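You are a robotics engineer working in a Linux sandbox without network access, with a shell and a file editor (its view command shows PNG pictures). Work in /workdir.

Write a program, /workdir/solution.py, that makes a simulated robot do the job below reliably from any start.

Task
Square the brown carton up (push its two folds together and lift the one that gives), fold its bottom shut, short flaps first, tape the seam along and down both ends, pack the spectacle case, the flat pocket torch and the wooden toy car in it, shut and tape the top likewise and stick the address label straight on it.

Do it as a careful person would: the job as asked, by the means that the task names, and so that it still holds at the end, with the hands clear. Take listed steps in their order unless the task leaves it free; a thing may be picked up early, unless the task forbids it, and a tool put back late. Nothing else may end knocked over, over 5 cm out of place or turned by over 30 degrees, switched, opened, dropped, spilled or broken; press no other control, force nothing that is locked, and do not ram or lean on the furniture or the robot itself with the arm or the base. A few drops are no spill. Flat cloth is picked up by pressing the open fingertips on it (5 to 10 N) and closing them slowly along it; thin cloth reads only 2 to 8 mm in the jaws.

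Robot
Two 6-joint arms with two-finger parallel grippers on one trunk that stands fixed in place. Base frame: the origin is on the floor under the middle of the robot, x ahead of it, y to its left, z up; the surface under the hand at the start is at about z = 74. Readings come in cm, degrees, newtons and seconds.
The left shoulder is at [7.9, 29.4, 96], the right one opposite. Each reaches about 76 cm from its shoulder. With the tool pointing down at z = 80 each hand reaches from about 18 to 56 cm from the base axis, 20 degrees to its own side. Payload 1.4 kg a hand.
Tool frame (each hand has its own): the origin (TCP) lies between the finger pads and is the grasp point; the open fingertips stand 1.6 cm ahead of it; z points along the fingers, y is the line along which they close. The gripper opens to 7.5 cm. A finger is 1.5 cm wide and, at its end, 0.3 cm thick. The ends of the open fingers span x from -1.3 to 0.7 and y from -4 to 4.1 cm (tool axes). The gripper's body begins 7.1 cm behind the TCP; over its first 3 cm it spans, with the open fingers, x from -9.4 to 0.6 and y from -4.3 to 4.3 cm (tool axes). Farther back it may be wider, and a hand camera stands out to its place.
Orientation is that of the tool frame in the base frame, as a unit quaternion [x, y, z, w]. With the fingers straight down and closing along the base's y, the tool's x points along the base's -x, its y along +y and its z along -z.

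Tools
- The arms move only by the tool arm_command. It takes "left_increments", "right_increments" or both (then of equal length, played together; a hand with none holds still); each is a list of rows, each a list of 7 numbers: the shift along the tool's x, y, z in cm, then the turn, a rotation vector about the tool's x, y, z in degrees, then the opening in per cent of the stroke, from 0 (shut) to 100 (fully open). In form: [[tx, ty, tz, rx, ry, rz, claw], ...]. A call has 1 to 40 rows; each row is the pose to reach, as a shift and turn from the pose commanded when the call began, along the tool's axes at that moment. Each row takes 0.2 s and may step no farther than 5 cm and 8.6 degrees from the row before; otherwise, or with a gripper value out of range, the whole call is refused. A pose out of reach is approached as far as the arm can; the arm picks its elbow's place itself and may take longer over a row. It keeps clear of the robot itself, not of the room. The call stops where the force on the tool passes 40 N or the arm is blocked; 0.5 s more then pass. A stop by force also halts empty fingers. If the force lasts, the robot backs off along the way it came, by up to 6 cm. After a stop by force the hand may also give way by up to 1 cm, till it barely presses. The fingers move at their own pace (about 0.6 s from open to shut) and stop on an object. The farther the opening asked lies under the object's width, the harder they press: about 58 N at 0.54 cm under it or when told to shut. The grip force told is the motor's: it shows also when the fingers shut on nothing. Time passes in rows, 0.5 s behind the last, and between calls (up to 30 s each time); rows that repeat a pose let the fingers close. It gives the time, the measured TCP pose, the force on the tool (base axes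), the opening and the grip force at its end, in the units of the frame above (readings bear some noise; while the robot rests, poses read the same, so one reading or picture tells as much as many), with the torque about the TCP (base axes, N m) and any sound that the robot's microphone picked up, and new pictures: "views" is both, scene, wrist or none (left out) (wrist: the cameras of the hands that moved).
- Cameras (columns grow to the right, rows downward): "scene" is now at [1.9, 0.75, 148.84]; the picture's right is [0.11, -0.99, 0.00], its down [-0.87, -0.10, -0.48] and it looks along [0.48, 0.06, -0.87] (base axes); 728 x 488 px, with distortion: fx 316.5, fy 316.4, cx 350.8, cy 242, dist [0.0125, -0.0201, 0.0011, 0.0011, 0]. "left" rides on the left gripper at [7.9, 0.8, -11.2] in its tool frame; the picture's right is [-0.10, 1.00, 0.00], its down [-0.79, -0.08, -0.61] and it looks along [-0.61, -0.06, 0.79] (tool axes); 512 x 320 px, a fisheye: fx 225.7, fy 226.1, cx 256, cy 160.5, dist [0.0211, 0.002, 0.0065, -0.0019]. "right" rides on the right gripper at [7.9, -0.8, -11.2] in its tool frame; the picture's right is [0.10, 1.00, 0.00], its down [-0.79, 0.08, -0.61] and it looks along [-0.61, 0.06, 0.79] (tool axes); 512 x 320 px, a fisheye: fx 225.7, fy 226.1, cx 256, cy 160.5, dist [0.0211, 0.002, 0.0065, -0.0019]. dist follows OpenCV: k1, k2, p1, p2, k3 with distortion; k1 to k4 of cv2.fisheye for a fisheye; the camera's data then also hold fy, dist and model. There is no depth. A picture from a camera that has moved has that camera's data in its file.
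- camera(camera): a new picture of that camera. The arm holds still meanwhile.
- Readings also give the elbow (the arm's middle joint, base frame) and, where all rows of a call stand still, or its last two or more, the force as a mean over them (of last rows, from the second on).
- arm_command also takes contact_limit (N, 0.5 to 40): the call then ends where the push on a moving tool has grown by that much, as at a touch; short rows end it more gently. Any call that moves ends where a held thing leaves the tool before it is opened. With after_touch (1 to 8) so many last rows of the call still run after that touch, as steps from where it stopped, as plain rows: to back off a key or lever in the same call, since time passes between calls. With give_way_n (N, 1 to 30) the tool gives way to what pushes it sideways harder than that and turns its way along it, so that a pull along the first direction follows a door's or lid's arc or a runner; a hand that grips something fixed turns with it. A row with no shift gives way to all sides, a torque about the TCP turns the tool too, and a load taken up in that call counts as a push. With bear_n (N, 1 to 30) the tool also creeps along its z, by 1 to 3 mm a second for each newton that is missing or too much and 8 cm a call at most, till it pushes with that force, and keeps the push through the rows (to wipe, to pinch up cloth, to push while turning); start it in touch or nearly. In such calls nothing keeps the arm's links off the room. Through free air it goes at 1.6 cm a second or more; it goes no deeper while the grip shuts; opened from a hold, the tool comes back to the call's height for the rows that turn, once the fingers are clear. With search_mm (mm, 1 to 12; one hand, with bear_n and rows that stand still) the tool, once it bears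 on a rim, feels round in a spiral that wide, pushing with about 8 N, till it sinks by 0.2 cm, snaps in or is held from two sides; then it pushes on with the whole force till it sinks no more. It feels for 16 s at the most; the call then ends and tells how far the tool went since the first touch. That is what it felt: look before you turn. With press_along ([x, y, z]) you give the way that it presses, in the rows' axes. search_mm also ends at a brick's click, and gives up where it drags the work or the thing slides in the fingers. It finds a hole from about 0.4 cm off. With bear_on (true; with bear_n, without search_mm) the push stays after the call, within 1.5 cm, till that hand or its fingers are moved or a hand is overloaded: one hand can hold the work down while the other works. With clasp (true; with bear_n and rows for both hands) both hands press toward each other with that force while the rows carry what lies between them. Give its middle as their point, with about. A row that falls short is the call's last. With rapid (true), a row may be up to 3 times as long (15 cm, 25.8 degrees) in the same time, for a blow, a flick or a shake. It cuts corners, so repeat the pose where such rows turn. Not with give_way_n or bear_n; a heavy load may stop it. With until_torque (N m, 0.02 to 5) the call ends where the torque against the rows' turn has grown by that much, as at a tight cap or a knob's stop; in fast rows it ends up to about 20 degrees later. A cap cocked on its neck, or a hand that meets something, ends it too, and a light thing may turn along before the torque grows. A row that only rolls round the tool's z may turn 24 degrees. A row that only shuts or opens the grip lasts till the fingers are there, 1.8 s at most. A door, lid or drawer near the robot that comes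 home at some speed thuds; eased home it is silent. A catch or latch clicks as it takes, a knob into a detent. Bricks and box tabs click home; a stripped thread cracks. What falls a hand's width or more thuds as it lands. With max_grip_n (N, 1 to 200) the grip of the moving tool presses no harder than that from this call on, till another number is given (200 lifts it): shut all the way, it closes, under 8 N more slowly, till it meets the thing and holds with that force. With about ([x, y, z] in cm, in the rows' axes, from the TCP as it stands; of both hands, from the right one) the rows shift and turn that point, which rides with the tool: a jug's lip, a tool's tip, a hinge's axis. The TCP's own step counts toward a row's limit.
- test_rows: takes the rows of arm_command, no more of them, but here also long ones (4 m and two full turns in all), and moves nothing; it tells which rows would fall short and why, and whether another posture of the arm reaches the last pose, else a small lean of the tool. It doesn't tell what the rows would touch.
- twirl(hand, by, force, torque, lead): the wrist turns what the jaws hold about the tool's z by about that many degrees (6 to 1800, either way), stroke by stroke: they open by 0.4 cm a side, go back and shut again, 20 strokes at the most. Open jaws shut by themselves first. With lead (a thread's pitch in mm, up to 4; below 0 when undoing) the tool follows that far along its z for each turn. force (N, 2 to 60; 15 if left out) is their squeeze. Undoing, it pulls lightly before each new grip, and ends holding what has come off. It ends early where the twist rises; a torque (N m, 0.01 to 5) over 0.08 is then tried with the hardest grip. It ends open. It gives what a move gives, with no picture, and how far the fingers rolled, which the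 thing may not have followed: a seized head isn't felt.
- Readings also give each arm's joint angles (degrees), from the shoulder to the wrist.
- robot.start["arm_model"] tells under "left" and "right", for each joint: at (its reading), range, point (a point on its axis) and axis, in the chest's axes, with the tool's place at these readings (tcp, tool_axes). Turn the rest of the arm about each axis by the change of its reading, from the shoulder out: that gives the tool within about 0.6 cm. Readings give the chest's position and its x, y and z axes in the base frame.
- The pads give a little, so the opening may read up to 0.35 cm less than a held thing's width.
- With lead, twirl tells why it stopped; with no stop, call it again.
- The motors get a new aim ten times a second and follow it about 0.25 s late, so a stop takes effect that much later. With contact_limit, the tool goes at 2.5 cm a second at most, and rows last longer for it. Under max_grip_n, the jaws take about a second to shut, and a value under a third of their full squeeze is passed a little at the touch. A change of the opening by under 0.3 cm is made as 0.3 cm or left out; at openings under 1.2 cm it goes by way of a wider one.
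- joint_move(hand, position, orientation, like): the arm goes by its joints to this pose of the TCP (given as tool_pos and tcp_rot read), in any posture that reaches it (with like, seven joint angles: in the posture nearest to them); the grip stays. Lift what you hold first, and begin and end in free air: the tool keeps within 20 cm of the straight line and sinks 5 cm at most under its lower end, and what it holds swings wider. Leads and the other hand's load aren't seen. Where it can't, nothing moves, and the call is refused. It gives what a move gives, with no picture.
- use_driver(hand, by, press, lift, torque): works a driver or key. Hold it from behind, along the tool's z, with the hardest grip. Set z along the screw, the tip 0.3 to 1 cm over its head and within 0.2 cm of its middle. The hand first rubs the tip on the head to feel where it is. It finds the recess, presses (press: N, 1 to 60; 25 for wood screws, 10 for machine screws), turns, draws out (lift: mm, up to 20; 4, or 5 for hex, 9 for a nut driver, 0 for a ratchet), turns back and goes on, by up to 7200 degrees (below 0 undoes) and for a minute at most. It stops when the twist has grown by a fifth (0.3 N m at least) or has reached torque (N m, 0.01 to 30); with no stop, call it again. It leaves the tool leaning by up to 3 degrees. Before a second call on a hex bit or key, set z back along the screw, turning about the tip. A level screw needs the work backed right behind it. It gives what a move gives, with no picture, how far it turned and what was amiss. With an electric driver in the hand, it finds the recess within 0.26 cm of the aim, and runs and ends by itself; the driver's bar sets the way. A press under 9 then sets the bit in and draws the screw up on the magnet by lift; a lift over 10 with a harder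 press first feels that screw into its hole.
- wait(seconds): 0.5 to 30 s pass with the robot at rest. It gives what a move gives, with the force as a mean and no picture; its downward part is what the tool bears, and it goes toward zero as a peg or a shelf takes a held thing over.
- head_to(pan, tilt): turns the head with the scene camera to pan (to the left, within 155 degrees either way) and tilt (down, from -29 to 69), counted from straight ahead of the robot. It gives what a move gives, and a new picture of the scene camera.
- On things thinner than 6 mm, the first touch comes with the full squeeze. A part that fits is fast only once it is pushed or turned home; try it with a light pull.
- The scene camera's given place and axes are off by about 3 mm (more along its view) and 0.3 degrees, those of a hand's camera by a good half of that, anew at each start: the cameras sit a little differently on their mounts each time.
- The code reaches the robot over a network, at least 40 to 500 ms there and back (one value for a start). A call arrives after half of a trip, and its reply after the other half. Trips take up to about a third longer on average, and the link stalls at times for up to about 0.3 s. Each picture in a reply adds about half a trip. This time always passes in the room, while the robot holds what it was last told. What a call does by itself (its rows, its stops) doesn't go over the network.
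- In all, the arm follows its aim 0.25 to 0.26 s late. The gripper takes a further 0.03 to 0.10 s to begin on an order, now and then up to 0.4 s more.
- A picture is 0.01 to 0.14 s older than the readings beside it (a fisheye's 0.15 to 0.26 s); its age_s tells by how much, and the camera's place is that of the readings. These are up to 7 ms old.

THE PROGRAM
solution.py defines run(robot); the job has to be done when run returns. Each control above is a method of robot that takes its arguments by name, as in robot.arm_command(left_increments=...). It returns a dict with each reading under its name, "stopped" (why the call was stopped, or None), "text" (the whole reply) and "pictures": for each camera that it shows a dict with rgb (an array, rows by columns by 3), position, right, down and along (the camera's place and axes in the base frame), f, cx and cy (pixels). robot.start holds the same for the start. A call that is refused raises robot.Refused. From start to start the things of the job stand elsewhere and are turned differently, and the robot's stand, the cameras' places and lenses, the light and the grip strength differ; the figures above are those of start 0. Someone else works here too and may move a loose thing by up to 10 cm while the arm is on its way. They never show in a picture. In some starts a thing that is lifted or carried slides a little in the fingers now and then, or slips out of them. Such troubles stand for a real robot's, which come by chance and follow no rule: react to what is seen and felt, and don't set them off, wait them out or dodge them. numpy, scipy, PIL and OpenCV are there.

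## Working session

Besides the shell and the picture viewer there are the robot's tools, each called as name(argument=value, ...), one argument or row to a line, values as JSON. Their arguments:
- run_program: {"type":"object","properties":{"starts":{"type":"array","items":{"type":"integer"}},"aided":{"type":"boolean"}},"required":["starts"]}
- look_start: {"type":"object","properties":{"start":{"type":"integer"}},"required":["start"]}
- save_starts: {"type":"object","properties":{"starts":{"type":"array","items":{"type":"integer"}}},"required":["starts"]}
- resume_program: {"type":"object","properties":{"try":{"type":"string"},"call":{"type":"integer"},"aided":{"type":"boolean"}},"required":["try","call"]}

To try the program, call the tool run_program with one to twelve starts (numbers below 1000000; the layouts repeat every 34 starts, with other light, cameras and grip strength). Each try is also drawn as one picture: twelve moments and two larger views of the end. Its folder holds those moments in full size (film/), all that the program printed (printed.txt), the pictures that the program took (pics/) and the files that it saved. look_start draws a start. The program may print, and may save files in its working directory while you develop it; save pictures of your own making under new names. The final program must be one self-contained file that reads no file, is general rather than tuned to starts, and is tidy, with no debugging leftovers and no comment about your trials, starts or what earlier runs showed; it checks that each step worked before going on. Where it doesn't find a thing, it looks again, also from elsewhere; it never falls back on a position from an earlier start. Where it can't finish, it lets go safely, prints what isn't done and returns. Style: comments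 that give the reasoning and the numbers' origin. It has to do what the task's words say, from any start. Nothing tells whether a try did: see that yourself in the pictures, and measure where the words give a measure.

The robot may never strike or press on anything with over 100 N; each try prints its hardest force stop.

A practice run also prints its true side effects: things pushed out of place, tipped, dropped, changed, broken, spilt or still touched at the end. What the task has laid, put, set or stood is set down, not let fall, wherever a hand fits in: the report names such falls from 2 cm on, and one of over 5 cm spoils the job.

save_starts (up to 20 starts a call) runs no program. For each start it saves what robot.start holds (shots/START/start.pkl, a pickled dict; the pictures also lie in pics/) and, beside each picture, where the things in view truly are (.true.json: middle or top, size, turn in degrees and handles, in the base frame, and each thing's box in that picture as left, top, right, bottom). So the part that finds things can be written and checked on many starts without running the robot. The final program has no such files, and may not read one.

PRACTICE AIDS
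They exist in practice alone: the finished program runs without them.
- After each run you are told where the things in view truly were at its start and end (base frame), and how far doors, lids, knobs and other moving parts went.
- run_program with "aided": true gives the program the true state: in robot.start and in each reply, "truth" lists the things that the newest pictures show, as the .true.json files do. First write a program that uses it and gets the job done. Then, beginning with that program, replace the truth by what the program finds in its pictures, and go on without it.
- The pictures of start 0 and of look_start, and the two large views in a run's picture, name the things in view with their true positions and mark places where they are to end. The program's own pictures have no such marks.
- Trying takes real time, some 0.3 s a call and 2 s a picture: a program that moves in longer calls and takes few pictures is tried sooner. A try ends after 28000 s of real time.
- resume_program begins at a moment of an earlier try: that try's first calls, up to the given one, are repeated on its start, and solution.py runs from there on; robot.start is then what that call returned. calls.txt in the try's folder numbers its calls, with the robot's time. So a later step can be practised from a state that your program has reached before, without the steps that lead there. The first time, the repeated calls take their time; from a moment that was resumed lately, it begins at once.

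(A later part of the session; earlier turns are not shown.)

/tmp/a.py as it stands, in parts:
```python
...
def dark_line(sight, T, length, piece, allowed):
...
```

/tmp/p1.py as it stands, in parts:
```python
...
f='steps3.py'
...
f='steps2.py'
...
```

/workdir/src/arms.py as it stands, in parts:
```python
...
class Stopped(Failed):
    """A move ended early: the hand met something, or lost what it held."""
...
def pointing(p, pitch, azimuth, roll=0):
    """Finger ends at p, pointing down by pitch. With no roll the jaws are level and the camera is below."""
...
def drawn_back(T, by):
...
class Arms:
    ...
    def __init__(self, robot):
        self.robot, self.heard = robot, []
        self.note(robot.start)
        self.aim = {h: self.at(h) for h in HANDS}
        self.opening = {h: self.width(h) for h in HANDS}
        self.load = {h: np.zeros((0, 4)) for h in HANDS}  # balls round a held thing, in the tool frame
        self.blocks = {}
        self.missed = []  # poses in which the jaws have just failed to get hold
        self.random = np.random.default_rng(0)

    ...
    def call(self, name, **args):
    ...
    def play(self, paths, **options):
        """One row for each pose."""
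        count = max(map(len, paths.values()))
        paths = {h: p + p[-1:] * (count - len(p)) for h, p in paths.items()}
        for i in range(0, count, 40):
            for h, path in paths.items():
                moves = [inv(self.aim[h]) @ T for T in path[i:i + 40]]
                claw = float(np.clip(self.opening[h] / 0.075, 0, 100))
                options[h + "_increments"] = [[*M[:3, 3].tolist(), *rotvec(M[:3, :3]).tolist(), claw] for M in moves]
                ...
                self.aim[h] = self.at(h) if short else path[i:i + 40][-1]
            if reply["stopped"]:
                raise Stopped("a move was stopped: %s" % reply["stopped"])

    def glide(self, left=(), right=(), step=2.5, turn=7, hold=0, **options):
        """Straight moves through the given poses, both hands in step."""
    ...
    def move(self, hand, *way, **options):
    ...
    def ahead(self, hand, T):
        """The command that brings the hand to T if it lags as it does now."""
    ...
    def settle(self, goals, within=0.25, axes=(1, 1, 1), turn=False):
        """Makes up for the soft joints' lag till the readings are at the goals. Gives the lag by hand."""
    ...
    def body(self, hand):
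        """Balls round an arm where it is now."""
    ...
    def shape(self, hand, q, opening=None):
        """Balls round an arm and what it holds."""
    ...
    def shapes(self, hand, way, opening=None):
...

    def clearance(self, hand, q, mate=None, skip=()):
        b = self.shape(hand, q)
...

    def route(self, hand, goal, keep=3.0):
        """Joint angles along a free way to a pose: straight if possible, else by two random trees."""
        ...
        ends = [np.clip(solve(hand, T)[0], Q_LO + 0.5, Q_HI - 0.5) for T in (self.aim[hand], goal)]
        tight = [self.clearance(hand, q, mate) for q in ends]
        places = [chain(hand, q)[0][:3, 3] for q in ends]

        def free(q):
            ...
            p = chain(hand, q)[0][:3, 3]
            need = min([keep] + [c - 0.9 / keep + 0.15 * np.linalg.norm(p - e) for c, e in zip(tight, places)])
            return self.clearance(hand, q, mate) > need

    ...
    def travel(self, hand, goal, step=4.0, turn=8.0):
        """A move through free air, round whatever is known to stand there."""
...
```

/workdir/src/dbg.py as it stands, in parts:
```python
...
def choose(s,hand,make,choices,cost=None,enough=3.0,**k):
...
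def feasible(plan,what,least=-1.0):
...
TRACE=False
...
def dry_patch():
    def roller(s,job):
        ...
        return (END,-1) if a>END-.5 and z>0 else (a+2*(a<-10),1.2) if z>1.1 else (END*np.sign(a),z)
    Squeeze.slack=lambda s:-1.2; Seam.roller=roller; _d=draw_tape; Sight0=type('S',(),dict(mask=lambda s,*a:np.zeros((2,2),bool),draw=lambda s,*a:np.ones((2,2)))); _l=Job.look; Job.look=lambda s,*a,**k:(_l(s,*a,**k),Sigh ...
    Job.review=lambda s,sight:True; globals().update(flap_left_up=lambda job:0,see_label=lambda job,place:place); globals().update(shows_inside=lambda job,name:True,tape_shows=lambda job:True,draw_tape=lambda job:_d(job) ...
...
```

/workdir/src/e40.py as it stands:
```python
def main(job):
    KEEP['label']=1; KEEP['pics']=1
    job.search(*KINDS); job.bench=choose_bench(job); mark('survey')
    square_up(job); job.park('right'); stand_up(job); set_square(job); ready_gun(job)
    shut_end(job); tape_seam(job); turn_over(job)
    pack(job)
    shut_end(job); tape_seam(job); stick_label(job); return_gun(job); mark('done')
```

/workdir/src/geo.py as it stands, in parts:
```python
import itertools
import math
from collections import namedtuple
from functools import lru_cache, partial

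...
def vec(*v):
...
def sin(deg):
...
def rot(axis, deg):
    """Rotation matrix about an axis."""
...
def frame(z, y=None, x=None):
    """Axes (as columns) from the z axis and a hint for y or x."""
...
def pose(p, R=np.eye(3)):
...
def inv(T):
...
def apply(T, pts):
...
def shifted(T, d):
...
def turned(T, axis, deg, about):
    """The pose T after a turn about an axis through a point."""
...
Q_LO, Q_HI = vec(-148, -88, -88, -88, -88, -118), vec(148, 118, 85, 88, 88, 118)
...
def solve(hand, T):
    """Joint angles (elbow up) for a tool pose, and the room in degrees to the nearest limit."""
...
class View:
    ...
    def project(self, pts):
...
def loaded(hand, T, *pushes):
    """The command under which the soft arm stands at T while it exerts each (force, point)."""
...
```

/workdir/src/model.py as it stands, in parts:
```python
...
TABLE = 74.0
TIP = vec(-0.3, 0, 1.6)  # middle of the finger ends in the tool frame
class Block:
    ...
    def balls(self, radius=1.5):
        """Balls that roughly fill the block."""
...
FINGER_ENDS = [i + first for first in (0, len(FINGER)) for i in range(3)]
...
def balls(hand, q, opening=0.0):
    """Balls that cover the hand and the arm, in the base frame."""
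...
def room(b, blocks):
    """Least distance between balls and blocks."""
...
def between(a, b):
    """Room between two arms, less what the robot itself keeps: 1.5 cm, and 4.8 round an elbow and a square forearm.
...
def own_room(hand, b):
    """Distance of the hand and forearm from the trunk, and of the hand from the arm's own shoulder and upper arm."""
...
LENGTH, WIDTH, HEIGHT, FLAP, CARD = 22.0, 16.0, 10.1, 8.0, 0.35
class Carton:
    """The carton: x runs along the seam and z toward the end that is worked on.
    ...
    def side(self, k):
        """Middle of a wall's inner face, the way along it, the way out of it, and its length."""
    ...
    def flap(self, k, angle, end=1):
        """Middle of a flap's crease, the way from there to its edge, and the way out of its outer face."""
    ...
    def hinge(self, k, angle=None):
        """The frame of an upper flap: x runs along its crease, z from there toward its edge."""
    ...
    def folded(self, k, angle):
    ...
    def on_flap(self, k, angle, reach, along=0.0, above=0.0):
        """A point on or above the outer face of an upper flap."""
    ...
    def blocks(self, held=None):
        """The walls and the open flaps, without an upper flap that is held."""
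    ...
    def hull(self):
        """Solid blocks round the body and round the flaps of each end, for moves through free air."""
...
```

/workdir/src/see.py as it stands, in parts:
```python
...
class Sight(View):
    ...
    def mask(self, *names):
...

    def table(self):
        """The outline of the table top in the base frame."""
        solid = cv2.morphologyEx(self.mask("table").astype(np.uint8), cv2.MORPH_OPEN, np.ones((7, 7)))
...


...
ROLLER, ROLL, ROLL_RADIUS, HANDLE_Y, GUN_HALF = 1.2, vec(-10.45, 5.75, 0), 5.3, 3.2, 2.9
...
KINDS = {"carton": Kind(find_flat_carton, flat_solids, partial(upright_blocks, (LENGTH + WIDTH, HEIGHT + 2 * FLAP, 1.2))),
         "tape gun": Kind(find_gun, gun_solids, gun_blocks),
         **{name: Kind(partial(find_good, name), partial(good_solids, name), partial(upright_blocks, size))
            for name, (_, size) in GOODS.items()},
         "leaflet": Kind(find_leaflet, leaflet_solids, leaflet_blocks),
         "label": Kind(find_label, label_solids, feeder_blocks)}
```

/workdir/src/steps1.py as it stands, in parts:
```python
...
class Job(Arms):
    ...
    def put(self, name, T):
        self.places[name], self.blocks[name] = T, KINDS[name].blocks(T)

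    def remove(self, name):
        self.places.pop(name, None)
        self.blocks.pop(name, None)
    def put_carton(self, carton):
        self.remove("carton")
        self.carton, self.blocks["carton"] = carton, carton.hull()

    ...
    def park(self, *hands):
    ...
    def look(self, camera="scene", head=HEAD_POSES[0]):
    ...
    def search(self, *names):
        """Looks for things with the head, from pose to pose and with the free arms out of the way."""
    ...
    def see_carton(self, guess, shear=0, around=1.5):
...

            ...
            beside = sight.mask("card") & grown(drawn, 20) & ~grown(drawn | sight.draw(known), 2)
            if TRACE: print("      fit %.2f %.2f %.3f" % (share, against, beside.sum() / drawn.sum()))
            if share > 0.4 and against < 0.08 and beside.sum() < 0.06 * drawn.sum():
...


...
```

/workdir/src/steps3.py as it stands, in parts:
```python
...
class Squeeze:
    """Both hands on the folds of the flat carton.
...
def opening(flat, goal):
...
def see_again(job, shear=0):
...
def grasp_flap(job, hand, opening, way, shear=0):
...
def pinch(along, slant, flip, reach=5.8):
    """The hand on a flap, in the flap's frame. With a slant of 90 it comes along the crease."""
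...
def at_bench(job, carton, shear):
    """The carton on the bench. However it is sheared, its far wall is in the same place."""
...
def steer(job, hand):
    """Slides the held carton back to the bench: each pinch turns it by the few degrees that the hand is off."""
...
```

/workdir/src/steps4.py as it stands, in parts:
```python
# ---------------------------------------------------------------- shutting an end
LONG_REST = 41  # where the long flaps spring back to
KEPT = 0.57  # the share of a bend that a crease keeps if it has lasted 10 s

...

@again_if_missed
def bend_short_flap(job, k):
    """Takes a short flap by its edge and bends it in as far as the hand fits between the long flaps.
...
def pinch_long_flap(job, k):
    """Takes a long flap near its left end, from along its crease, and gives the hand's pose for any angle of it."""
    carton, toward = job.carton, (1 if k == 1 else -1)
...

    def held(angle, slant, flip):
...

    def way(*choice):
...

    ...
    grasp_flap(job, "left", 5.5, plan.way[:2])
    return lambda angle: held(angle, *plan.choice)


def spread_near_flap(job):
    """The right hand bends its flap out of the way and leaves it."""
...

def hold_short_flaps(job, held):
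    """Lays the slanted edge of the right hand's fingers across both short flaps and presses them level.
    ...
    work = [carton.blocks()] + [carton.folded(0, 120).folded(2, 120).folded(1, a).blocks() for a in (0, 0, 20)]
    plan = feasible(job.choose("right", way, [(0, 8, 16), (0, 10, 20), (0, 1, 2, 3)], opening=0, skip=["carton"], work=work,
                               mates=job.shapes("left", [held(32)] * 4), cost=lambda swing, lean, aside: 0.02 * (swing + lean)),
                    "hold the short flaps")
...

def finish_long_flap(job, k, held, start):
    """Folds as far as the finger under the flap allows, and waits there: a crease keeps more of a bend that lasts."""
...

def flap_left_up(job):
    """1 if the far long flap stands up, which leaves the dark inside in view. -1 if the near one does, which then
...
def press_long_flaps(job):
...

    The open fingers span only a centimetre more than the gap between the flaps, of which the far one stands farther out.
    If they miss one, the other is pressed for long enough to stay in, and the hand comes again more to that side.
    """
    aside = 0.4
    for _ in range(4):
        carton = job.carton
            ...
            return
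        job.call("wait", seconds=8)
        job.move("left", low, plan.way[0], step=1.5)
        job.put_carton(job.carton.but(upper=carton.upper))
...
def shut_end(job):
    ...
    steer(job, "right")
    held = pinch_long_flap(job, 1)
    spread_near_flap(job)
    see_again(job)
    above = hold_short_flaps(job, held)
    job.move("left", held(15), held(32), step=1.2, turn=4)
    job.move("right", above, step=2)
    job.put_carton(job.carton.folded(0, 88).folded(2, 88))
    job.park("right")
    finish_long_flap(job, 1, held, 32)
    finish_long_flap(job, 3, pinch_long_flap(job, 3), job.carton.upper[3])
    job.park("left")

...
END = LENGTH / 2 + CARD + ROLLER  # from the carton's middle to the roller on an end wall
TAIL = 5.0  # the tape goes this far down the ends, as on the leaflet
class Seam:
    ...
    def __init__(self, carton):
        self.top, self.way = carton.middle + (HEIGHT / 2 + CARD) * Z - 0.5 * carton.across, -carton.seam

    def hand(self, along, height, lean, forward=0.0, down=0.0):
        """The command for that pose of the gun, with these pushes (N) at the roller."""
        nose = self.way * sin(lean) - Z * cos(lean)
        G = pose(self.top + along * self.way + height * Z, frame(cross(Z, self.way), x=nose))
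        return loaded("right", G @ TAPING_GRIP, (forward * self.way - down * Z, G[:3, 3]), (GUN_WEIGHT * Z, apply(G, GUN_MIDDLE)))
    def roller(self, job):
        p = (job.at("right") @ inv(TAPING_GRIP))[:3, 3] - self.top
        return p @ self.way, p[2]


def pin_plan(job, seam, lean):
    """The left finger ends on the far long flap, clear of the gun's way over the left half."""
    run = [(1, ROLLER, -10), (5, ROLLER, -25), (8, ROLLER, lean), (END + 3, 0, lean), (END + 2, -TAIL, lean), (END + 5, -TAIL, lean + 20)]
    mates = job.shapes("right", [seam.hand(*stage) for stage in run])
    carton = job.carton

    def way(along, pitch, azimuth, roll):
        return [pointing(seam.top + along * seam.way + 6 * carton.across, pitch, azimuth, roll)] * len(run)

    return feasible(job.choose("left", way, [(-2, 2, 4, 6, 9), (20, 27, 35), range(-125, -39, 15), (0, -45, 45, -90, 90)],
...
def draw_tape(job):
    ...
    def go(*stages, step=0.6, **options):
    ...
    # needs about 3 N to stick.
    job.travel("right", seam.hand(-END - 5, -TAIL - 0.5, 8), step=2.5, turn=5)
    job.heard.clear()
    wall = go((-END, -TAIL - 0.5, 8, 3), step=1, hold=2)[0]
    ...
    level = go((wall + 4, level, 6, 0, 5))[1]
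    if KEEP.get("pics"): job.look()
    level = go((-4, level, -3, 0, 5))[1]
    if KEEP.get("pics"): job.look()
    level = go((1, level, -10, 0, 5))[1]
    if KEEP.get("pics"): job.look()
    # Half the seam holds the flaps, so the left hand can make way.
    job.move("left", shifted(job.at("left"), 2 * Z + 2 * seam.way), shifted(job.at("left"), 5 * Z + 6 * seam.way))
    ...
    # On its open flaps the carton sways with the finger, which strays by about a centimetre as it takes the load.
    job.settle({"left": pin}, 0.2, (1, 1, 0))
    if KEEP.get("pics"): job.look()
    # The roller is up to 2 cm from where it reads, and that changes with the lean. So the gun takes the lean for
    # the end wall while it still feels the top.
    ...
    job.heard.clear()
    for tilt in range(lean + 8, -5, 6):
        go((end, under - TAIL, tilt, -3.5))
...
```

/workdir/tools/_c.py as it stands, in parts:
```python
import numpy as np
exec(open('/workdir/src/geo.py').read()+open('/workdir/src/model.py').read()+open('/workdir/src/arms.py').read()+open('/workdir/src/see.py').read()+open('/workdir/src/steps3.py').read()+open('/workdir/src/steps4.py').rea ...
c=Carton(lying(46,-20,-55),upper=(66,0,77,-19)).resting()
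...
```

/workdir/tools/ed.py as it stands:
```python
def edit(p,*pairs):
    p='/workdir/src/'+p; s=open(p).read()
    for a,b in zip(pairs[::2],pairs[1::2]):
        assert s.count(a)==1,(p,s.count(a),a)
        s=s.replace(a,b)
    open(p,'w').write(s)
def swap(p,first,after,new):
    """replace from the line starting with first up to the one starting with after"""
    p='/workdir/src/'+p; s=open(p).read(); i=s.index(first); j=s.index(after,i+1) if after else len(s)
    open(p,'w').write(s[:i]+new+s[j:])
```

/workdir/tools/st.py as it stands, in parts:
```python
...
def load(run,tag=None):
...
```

```bash
cd /workdir && cat > /tmp/e.py <<'E'
exec(open('/workdir/tools/ed.py').read())
edit('geo.py',"import math\n","import math\nimport re\n")
edit('arms.py',
'''        self.blocks = {}
''','''        self.blocks, self.walls = {}, []  # what stands in the room, by name, and the carton's own walls and flaps
''',
'''            if reply["stopped"]:
                raise Stopped(''','''            if "left the tool" in str(reply["stopped"]) and all(self.opening[h] > 2 for h in paths):
                # Jaws that are not shut have only brushed something.
                row = i + int(re.search(r"row (\\d+)", reply["stopped"])[1]) - 1
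                return self.glide(**{h: path[row:] for h, path in paths.items()})
            if reply["stopped"]:
                raise Stopped(''')
swap('arms.py','    def clearance(','    def route(','''    def clearances(self, hand, q, mate):
        """The room between an arm and each thing that it could run into."""
        b = self.shape(hand, q)
        return vec(*[room(b, blocks) for blocks in (*self.blocks.values(), self.walls)],
                   (b[:, 2] - b[:, 3]).min() - TABLE, own_room(hand, b), between(b, mate))

''')
edit('arms.py',
"        tight = [self.clearance(hand, q, mate) for q in ends]","        tight = [self.clearances(hand, q, mate) for q in ends]",
'''            need = min([keep] + [c - 0.9 / keep + 0.15 * np.linalg.norm(p - e) for c, e in zip(tight, places)])
            return self.clearance(hand, q, mate) > need''',
'''            need = np.minimum(*[c - 0.9 / keep + 0.15 * np.linalg.norm(p - e) for c, e in zip(tight, places)])
            return all(self.clearances(hand, q, mate) > np.minimum(keep, need))''')
edit('steps1.py',
'''        self.carton, self.blocks["carton"] = carton, carton.hull()''','''        self.carton, self.blocks["carton"], self.walls = carton, carton.hull(), carton.blocks()''',
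'''        self.places[name], self.blocks[name] = T, KINDS[name].blocks(T)
''','''        self.places[name], self.blocks[name] = T, KINDS[name].blocks(T)
        if name == "carton":
            self.walls = []
''')
edit('see.py','''    def table(self):
''','''    def dark_line(self, T, length, piece, ground):
        """The sharpest dark line that runs along x within 3 cm of the origin of T, with such ground on both sides.
        Gives its y, and by how much the best piece of it is darker."""
        xs, ys = np.arange(-length / 2, length / 2, 0.25), np.arange(-3.8, 3.8, 0.1)
        px = self.project(apply(T, [[x, y, 0] for x in xs for y in ys])).reshape(len(xs), len(ys), 2).astype(np.float32)
        light, ground = (cv2.remap(image.astype(np.float32), px, None, cv2.INTER_LINEAR) for image in (self.light, ground))
        depth = (np.minimum(light[:, :-16], light[:, 16:]) - light[:, 8:-8]) * (ground[:, :-16] * ground[:, 16:] > 0.99)
        depth = cv2.blur(depth, (3, 4 * piece), borderType=cv2.BORDER_CONSTANT).max(0)
        return ys[8 + depth.argmax()], depth.max()

    def table(self):
''')
edit('steps4.py',
'''LONG_REST = 41  # where the long flaps spring back to
''','',
'''    """Takes a long flap near its left end, from along its crease, and gives the hand's pose for any angle of it."""''',
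'''    """Takes a long flap near its left end, from along its crease."""''',
'''    return lambda angle: held(angle, *plan.choice)
''','''

def folding(job, k, *angles):
    """The left hand's poses for these angles of the long flap that it holds."""
    return [job.carton.hinge(k, angle) @ inv(job.carton.hinge(k)) @ job.aim["left"] for angle in angles]


def fold_long_flap(job, k, angle):
    job.move("left", *folding(job, k, *np.linspace(job.carton.upper[k], angle, 6)[1:]), step=1.2, turn=4)
    job.put_carton(job.carton.folded(k, angle))
''',
"def hold_short_flaps(job, held):","def hold_short_flaps(job):",
'job.shapes("left", [held(32)] * 4)','job.shapes("left", folding(job, 1, 32) * 4)')
swap('steps4.py','def finish_long_flap','def flap_left_up','''def finish_long_flap(job, k):
    """The left hand folds as far as its finger under the flap allows. There the right one takes over and presses the flap
    level for a while. Otherwise it would spring back so far that one hand could not press both long flaps down."""
    fold_long_flap(job, k, 76)
    carton = see_again(job)

    def way(along, *slope):
        spots = [carton.on_flap(k, angle, 5.4 / sin(angle)) + along * carton.seam for angle in (72, 90)]
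        return [pointing(p, *slope) for p in (spots[0] + 5 * Z, *spots)]

    work = [carton.folded(k, angle).blocks() for angle in (55, 76, 92)]
    plan = feasible(job.choose("right", way, [(4, 7), (45, 55, 65), range(-60, 91, 30), (0, 180, 90, -90)], opening=0, enough=1.5,
                               skip=["carton"], work=work, mates=[job.body("left")] * 3,
                               cost=lambda along, pitch, azimuth, roll: 0.02 * (65 - pitch) + 0.03 * along), "press a long flap")
    job.opening["right"] = 0
    job.travel("right", plan.way[0])
    on, level = [job.ahead("right", T) for T in plan.way[1:]]
    job.move("right", loaded("right", on, (-5 * Z, apply(on, TIP))), step=1, hold=1)
    job.opening["left"] = 1.6
    eased = folding(job, k, 70)[0]
    job.move("left", eased, hold=3)
    job.move("left", drawn_back(eased, 6), step=1.2)
    job.move("right", loaded("right", level, (-12 * Z, apply(level, TIP))), step=1)
    job.call("wait", seconds=10)
    job.move("right", on, plan.way[0], step=1.2)
    job.put_carton(carton.folded(k, KEPT * 90))
    job.park("right")
    see_again(job)


''')
edit('steps4.py',
'''    The open fingers span only a centimetre more than the gap between the flaps, of which the far one stands farther out.
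    If they miss one, the other is pressed for long enough to stay in, and the hand comes again more to that side.
    """
    aside = 0.4
''','''    If the fingers miss one, they come again more to that side.
    """
    aside = 0.0
''',
'''        job.call("wait", seconds=8)
        job.move("left", low, plan.way[0], step=1.5)''','''        job.move("left", low, plan.way[0], step=1.5)''',
'''    held = pinch_long_flap(job, 1)
    spread_near_flap(job)
    see_again(job)
    above = hold_short_flaps(job, held)
    job.move("left", held(15), held(32), step=1.2, turn=4)
''','''    pinch_long_flap(job, 1)
    spread_near_flap(job)
    steer(job, "left")
    above = hold_short_flaps(job)
    fold_long_flap(job, 1, 32)
''',
'''    job.park("right")
    finish_long_flap(job, 1, held, 32)
    finish_long_flap(job, 3, pinch_long_flap(job, 3), job.carton.upper[3])
''','''    finish_long_flap(job, 1)
    pinch_long_flap(job, 3)
    steer(job, "left")
    finish_long_flap(job, 3)
''',
'''        self.top, self.way = carton.middle + (HEIGHT / 2 + CARD) * Z - 0.5 * carton.across, -carton.seam
''','''        self.top, self.way = carton.middle + (HEIGHT / 2 + CARD) * Z, -carton.seam
        self.across, self.aside = carton.across, 0.0
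''',
"pose(self.top + along * self.way + height * Z, frame","pose(self.top + along * self.way + self.aside * self.across + height * Z, frame",
'''        return p @ self.way, p[2]
''','''        return p @ self.way, p[2]

    def centre(self, job, height):
        """Tape sticks only with the roller within 1.5 cm of the seam, which is about how far it strays from its reading.
        So the head compares the roller's black near end, 2.4 cm from its middle, with the seam ahead of it."""
        sight, here = job.look(), pose(self.top + self.roller(job)[0] * self.way, frame(Z, x=self.way))
        end, black = sight.dark_line(here @ pose([1, 2.4, height]), 9, 2, ~sight.mask("blue"))
        seam, sharp = sight.dark_line(here @ pose(7 * X), 8, 4, sight.mask("card"))
        if TRACE: print("   centre %.1f %.2f %.1f %.2f" % (end, black, seam, sharp))
        if black > 0.5:
            self.aside += np.clip(end - (seam if sharp > 0.06 else 0), -2, 2)
''',
'''    job.travel("right", seam.hand(-END - 5, -TAIL - 0.5, 8), step=2.5, turn=5)
''','''    job.travel("right", seam.hand(-10, ROLLER + 2.5, 8), step=2.5, turn=5)
    seam.centre(job, seam.roller(job)[1])
    go((-END - 6, ROLLER + 2.5, 8), (-END - 6, -TAIL - 0.5, 8), step=1.5)
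''',
'''    if KEEP.get("pics"): job.look()
    level = go((-4, level, -3, 0, 5))[1]
    if KEEP.get("pics"): job.look()
    level = go((1, level, -10, 0, 5))[1]
    if KEEP.get("pics"): job.look()
''','''    seam.centre(job, ROLLER)
    level = go((-4, level, -3, 0, 5))[1]
    level = go((1, level, -10, 0, 5))[1]
''',
'''    job.settle({"left": pin}, 0.2, (1, 1, 0))
    if KEEP.get("pics"): job.look()
''','''    job.settle({"left": pin}, 0.2, (1, 1, 0))
    seam.centre(job, ROLLER)
''',
'''[1]
        if KEEP.get("pics"): job.look()
''','''[1]
''',
"    for tilt in range(lean + 8, -5, 6):","    for tilt in range(lean + 8, lean + 27, 6):")
edit('dbg.py',"Squeeze.slack=lambda s:-1.2;","Seam.centre=lambda *a:0; Squeeze.slack=lambda s:-1.2;")
edit('e40.py',"KEEP['label']=1; KEEP['pics']=1","global TRACE; TRACE=1; KEEP['label']=1")
edit('steps1.py','''            if TRACE: print("      fit''','''            if TRACE > 1: print("      fit''')
E
./py /tmp/e.py && ./build e40 && LIM=0.3 ./py tools/dry.py -v 0 | grep -i "long flap\|FAILED\|short flaps\|!!"
```

```text
   plan 2.7 take a long flap (90, -1) l work5/ball19@3=2.7
   plan 0.3 hold the short flaps (8, 0, 3) r mate@1=0.4
   plan 1.4 press a long flap (4, 65, -30, 0) r mate@2=2.1
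   plan 0.4 take a long flap (90, 1) l work4/ball8@3=0.4
   plan 1.4 press a long flap (4, 65, -60, 0) r mate@2=2.2
   plan 2.9 press the long flaps (35,) l work4/ball5@1=5.5
   !! margin 153 right -1.5 [-28.  49. -76.  62.  59. -26.] go
   plan 1.2 take a long flap (90, -1) l q3=-82@4=1.2
   plan 0.3 hold the short flaps (8, 0, 3) r mate@1=0.4
   plan 1.4 press a long flap (4, 65, -60, 0) r mate@2=2.5
   !! margin 338 left -3.8 [-51.  51.  41. -92.  -6.  70.] finish_long_flap
   plan -3.0 take a long flap (80, 1) l work3/ball8@3=-2.0
   FAILED Failed('found no way to take a long flap') ['shut_end:2006', 'pinch_long_flap:1861']
```

```bash
cd /workdir && cat > /tmp/a.py <<'E'
exec(open('/workdir/tools/st.py').read())
job=load('075_start3','shut_end'); 
for name,c in(('bottom',at_bench(job,Carton(np.eye(4)),90)),('top',at_bench(job,Carton(np.eye(4),lower=None),90))):
  for k in(1,3):
    toward=1 if k==1 else -1
    for flip in(1,-1):
      for slant in(100,90,80,70,60):
        row=[]
        for a in(0 if k==1 else -17,30,50,62,70,76):
            T=c.hinge(k,a)@pinch(8.7*toward,-slant*toward,flip,5.5); q,m=solve('left',T); j=np.minimum(q-Q_LO,Q_HI-q)
            b=balls('left',q,1); rest=np.delete(b,FINGER_ENDS,0); sh=c.folded(0,90).folded(2,90).folded(1,51 if k==3 else 0).folded(3,-17 if k==1 else 0)
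            row.append('%3.0f(q%d) %4.1f'%(m,j.argmin(),min(room(rest,sh.blocks(held=k)),(rest[:,2]-rest[:,3]).min()-TABLE)))
        print(name,k,flip,slant,' | '.join(row))
print(Q_LO,Q_HI)
E
./py /tmp/a.py
```

```text
bottom 1 1 100 -59(q5) -0.6 | -35(q5) -0.5 | -15(q5) -0.6 |  -2(q5) -0.8 |   6(q5) -0.8 |  13(q5) -0.9
bottom 1 1 90 -62(q5) -0.3 | -32(q5) -0.3 | -12(q5) -0.3 |  -0(q5) -0.2 |   8(q5) -0.4 |  14(q5) -0.7
bottom 1 1 80 -59(q5)  0.8 | -30(q5)  0.7 | -11(q5)  0.6 |   1(q5)  0.1 |   8(q5) -0.3 |  14(q5) -0.6
bottom 1 1 70 -56(q5)  1.9 | -30(q5)  1.6 | -11(q5)  0.9 |   0(q5)  0.2 |   8(q5) -0.2 |  14(q5) -0.6
bottom 1 1 60 -53(q5)  2.9 | -31(q5)  2.2 | -14(q5)  1.2 |  -2(q5)  0.5 |   6(q5) -0.0 |  13(q5) -0.3
bottom 1 -1 100  15(q3)  4.4 |  14(q3)  3.2 |  13(q3)  1.8 |  13(q3)  0.8 |  13(q3)  0.2 |  13(q3) -0.2
bottom 1 -1 90  34(q3)  4.9 |  30(q3)  3.7 |  25(q3)  2.2 |  22(q3)  1.1 |  20(q3)  0.4 |  18(q3) -0.1
bottom 1 -1 80  54(q3)  5.4 |  47(q3)  4.1 |  38(q3)  2.5 |  32(q3)  1.3 |  27(q3)  0.5 |  24(q3) -0.1
bottom 1 -1 70  62(q4)  6.0 |  64(q3)  4.6 |  51(q3)  2.8 |  42(q3)  1.5 |  35(q3)  0.6 |  30(q3) -0.0
bottom 1 -1 60  44(q4)  6.4 |  58(q4)  5.0 |  65(q4)  2.4 |  54(q3)  0.2 |  46(q3) -0.6 |  39(q3) -0.6
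bottom 3 1 100  13(q3)  4.4 |  13(q3)  3.2 |  13(q3)  1.5 |  13(q3)  0.8 |  13(q3)  0.2 |  13(q3) -0.2
bottom 3 1 90  31(q3)  5.0 |  29(q3)  3.7 |  25(q3)  0.9 |  22(q3)  0.2 |  20(q3)  0.1 |  18(q3) -0.1
bottom 3 1 80  51(q3)  5.5 |  47(q3)  4.1 |  39(q3)  0.7 |  33(q3) -0.8 |  29(q3) -0.6 |  25(q3) -0.6
bottom 3 1 70  69(q3)  6.0 |  65(q3)  3.8 |  54(q3)  0.3 |  45(q3) -0.7 |  38(q3) -0.8 |  33(q3) -0.8
bottom 3 1 60  50(q4)  6.4 |  57(q4)  3.7 |  54(q4)  0.2 |  47(q4) -1.2 |  44(q4) -0.6 |  42(q4) -1.1
bottom 3 -1 100 -45(q5) -0.8 | -33(q5) -0.5 | -13(q5) -0.6 |  -1(q5) -0.8 |   7(q5) -0.8 |  12(q3) -0.9
bottom 3 -1 90 -45(q5) -0.2 | -32(q5) -0.2 | -12(q5) -0.3 |  -0(q5) -0.2 |   8(q5) -0.4 |  14(q5) -0.7
bottom 3 -1 80 -46(q5)  0.9 | -32(q5)  0.7 | -12(q5)  0.6 |  -0(q5)  0.1 |   8(q5) -0.3 |  14(q5) -0.6
bottom 3 -1 70 -49(q5)  2.0 | -34(q5)  1.6 | -14(q5)  0.9 |  -2(q5)  0.2 |   6(q5) -0.2 |  13(q5) -0.6
bottom 3 -1 60 -52(q5)  3.0 | -36(q5)  2.2 | -18(q5)  1.2 |  -6(q5)  0.5 |   3(q5) -0.0 |  10(q5) -0.3
top 1 1 100 -59(q5) -0.6 | -35(q5) -0.5 | -15(q5) -0.6 |  -2(q5) -0.8 |   5(q3) -0.8 |   7(q3) -0.9
top 1 1 90 -62(q5) -0.3 | -32(q5) -0.3 | -12(q5) -0.2 |  -0(q5) -0.2 |   7(q3) -0.4 |   7(q3) -0.7
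top 1 1 80 -59(q5)  0.8 | -30(q5)  0.7 | -11(q5)  0.6 |   1(q5)  0.1 |   8(q5) -0.3 |   8(q3) -0.6
top 1 1 70 -56(q5)  1.9 | -30(q5)  1.6 | -11(q5)  0.9 |   0(q5)  0.2 |   8(q5) -0.2 |  11(q3) -0.6
top 1 1 60 -53(q5)  2.9 | -31(q5)  2.2 | -14(q5)  1.2 |  -2(q5)  0.5 |   6(q5) -0.0 |  13(q5) -0.3
top 1 -1 100   3(q3)  3.4 |   1(q3)  3.2 |   1(q3)  1.8 |   2(q3)  0.8 |   2(q3)  0.2 |   2(q3) -0.2
top 1 -1 90  20(q3)  4.9 |  16(q3)  3.7 |  12(q3)  2.2 |   9(q3)  1.1 |   8(q3)  0.4 |   6(q3) -0.1
top 1 -1 80  40(q3)  5.4 |  32(q3)  4.1 |  24(q3)  2.5 |  19(q3)  1.3 |  15(q3)  0.5 |  12(q3) -0.1
top 1 -1 70  59(q3)  6.0 |  49(q3)  4.6 |  38(q3)  2.8 |  29(q3)  1.5 |  23(q3)  0.6 |  19(q3) -0.0
top 1 -1 60  57(q4)  6.4 |  67(q3)  5.0 |  52(q3)  2.4 |  41(q3)  0.2 |  33(q3) -0.6 |  27(q3) -0.6
top 3 1 100   0(q3)  3.6 |  -0(q3)  3.2 |   0(q3)  1.5 |   1(q3)  0.8 |   1(q3)  0.2 |   2(q3) -0.2
top 3 1 90  17(q3)  5.0 |  15(q3)  3.7 |  12(q3)  0.9 |  10(q3)  0.2 |   8(q3)  0.1 |   7(q3) -0.1
top 3 1 80  36(q3)  5.5 |  32(q3)  4.1 |  25(q3)  0.7 |  20(q3) -0.8 |  17(q3) -0.6 |  14(q3) -0.6
top 3 1 70  55(q3)  6.0 |  50(q3)  3.8 |  40(q3)  0.3 |  32(q3) -0.7 |  27(q3) -0.8 |  22(q3) -0.8
top 3 1 60  63(q4)  6.4 |  68(q4)  3.7 |  54(q4)  0.2 |  47(q3) -1.2 |  39(q3) -0.6 |  33(q3) -1.1
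top 3 -1 100 -45(q5) -0.8 | -33(q5) -0.5 | -13(q5) -0.6 |  -1(q5) -0.8 |   1(q3) -0.8 |   3(q3) -0.9
top 3 -1 90 -45(q5) -0.2 | -32(q5) -0.3 | -12(q5) -0.3 |  -0(q5) -0.3 |   4(q3) -0.4 |   4(q3) -0.7
top 3 -1 80 -46(q5)  0.9 | -32(q5)  0.7 | -12(q5)  0.6 |  -0(q5)  0.1 |   8(q5) -0.3 |   6(q3) -0.6
top 3 -1 70 -49(q5)  2.0 | -34(q5)  1.6 | -14(q5)  0.9 |  -2(q5)  0.2 |   6(q5) -0.2 |  11(q3) -0.6
top 3 -1 60 -52(q5)  3.0 | -36(q5)  2.2 | -18(q5)  1.2 |  -6(q5)  0.5 |   3(q5) -0.0 |  10(q5) -0.3
[-148.  -88.  -88.  -88.  -88. -118.] [148. 118.  85.  88.  88. 118.]
```

```bash
cd /workdir && cat > /tmp/e.py <<'E'
exec(open('/workdir/tools/ed.py').read())
swap('steps4.py','@again_if_missed\ndef pinch_long_flap','def folding','''OFF_THE_END = pose(-6 * Z, rot(Y, 12))  # the way out of a pinch on a long flap; going straight back would overbend the wrist


@again_if_missed
def pinch_long_flap(job, k):
    """Takes a long flap near its left end, from along its crease and with the camera above."""
    carton, toward = job.carton, (1 if k == 1 else -1)

    def way(along, slant):
        held = [carton.hinge(k, angle) @ pinch(along * toward, -slant * toward, -toward, 5.5) for angle in (carton.upper[k], 30, 62, 76)]
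        return [drawn_back(held[0], 5.5), *held, held[-1] @ OFF_THE_END]

    shut = carton.folded(0, 90).folded(2, 90)
    work = [shut.blocks()] * 2 + [shut.blocks(held=k)] * 2 + [[]] * 2
    plan = feasible(job.choose("left", way, [(8.7, 9.4), (90, 86, 82, 76, 70, 60)], opening=[5, 5, 1, 1, 1, 1], skip=["carton"],
                               work=work, mates=[job.body("right")] * 6, enough=2.0,
                               cost=lambda along, slant: along - 8.7 + 0.05 * (90 - slant)), "take a long flap", -3)
    grasp_flap(job, "left", 5.5, plan.way[:2])


''')
edit('steps4.py','drawn_back(eased, 6), step=1.2)','eased @ OFF_THE_END, step=1.2, turn=3)')
E
./py /tmp/e.py && ./build e40 && LIM=0.3 ./py tools/dry.py -v 0 | grep -i "long flap\|FAILED\|short flaps\|!!"
```

```text
   plan 2.0 take a long flap (8.7, 90) l own@5=2.5
   plan 0.3 hold the short flaps (8, 0, 3) r mate@1=0.4
   plan 1.4 press a long flap (4, 65, -30, 0) r mate@2=2.1
   plan 1.3 take a long flap (9.4, 90) l work4/ball8@3=2.1
   plan 1.4 press a long flap (4, 65, -60, 0) r q3=76@0=2.3
   plan 2.9 press the long flaps (35,) l work4/ball5@1=5.5
   !! margin 153 right -1.5 [-28.  49. -76.  62.  59. -26.] go
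   plan 0.3 take a long flap (8.7, 90) l q3=-86@5=0.3
   plan 0.3 hold the short flaps (8, 0, 3) r mate@1=0.4
   plan 1.4 press a long flap (4, 65, -60, 0) r mate@2=2.5
   plan -0.9 take a long flap (9.4, 86) l own@0=0.0
   plan 1.4 press a long flap (4, 65, -60, 0) r mate@2=2.3
   plan 2.9 press the long flaps (35,) l work2/ball5@1=5.5
```

```bash
cd /workdir && cat > /tmp/e.py <<'E'
exec(open('/workdir/tools/ed.py').read())
edit('steps4.py','go((-END - 6, ROLLER + 2.5, 8), (-END - 6, -TAIL - 0.5, 8), step=1.5)','go((-END - 4, ROLLER + 2, 8), (-END - 6, -1, 8), (-END - 6, -TAIL - 0.5, 8), step=1.5)')
E
./py /tmp/e.py && ./build e40 && LIM=-0.5 ./py tools/dry.py 3 17 20 1 7 22
```

```text
hold the carton for the tape l mate@3 => 3:-0.8 17:-0.8 20:-0.8 1:-0.8 7:-0.8 
take a long flap l own@0 => 3:-0.9 17:-0.9 20:-0.9 1:-0.9 7:-0.9 
reach the carton's folds l label@7 r own@5 => 22:-1.1 
stand the carton up l work6/ball23@10 => 22:-1.0 
hold the short flaps r mate@3 => 22:-2.4 
FAILED Failed('found no way to hold the short flaps') shut_end:2001', 'hold_short_flaps:1902'] => 22 
```

```bash
cd /workdir && cat > /tmp/e.py <<'E'
exec(open('/workdir/tools/ed.py').read())
edit('steps4.py','[(0, 8, 16), (0, 10, 20), (0, 1, 2, 3)]','[(0, 8, 16, 24), (0, 10, 20), (0, 1, 2, 3)]')
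E
./py /tmp/e.py && ./build e40 && ./py tools/dry.py -v 22 | grep -i "bench\|long flap\|FAILED\|short flaps\|!!"
```

```text
22: t251 calls 116 cpu 24 bench 43 -24 -59 moves 2 open 35 -35 -85 -> 35 -34 -130
   plan 1.3 take a long flap (8.7, 76) l own@5=2.0
   plan -2.4 hold the short flaps (8, 20, 2) r mate@3=-0.4
   FAILED Failed('found no way to hold the short flaps') ['shut_end:2001', 'hold_short_flaps:1902']
```

```bash
cd /workdir && cat > /tmp/e.py <<'E'
exec(open('/workdir/tools/ed.py').read())
edit('steps4.py','along - 8.7 + 0.05 * (90 - slant))','along - 8.7 + (0.2 if k == 1 else 0.05) * (90 - slant))',
'"take a long flap", -3)','"take a long flap", -4)')
E
./py /tmp/e.py && ./build e40 && ./py tools/dry.py -v 22 | grep -i "bench\|long flap\|FAILED\|short flaps\|!!"
```

```text
22: t700 calls 310 cpu 36 bench 43 -24 -59 moves 3 open 35 -35 -85 -> 35 -34 -130
   plan 1.2 take a long flap (8.7, 90) l own@5=1.2
   plan 0.3 hold the short flaps (8, 0, 3) r mate@1=0.4
   plan 1.4 press a long flap (4, 65, -60, 0) r q3=79@0=1.7
   plan 1.3 take a long flap (9.4, 90) l work4/ball8@3=2.1
   plan 1.4 press a long flap (4, 65, -60, 0) r mate@2=2.4
   plan 2.9 press the long flaps (35,) l work4/ball5@1=5.5
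   plan -4.0 take a long flap (8.7, 90) l own@5=-1.0
   FAILED Failed('found no way to take a long flap') ['shut_end:1998', 'pinch_long_flap:1861']
```

```bash
cd /workdir && cat > /tmp/e.py <<'E'
exec(open('/workdir/tools/ed.py').read())
swap('steps4.py','OFF_THE_END =','@again_if_missed\ndef pinch_long_flap','''def off_the_end(carton, T):
    """The way out of a pinch on a long flap. The wrist rises, for it is close to its limit and to the robot's stand."""
    return turned(drawn_back(T, 5.5), carton.across, 12, apply(T, -4 * Z))


''')
edit('steps4.py','from along its crease and with the camera above."""','with the fingers along its crease."""',
'return [drawn_back(held[0], 5.5), *held, held[-1] @ OFF_THE_END]','return [shifted(held[0], 4.5 * carton.hinge(k)[:3, 2]), *held, off_the_end(carton, held[-1])]',
'eased @ OFF_THE_END','off_the_end(carton, eased)','"take a long flap", -4)','"take a long flap", -3)')
E
./py /tmp/e.py && ./build e40 && ./py tools/dry.py -v 22 0| grep -i "bench\|take a long flap\|FAILED\|short flaps\|!!"
```

```text
22: t1009 calls 444 cpu 46 bench 43 -24 -59 moves 4 open 35 -35 -85 -> 35 -34 -130
   plan 2.0 take a long flap (8.7, 90) l work5/ball19@3=2.7
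   plan 0.3 hold the short flaps (8, 0, 3) r mate@1=0.4
   plan 1.3 take a long flap (9.4, 90) l work4/ball8@3=2.1
   plan 1.0 take a long flap (8.7, 90) l q3=-83@4=1.0
   plan 0.3 hold the short flaps (8, 0, 3) r mate@1=0.4
   plan -0.9 take a long flap (8.7, 86) l work3/ball8@3=-0.7
0: t1041 calls 461 cpu 25 bench 46 -23 -57 moves 5 open 37 -19 -89 -> 41 -30 -119
   plan 2.0 take a long flap (8.7, 90) l work5/ball19@3=2.7
   plan 0.3 hold the short flaps (8, 0, 3) r mate@1=0.4
   plan 1.3 take a long flap (9.4, 90) l work4/ball8@3=2.1
   plan 1.3 take a long flap (8.7, 90) l q3=-81@4=1.3
   plan 0.3 hold the short flaps (8, 0, 3) r mate@1=0.4
   plan -0.2 take a long flap (9.4, 86) l own@1=0.7
```

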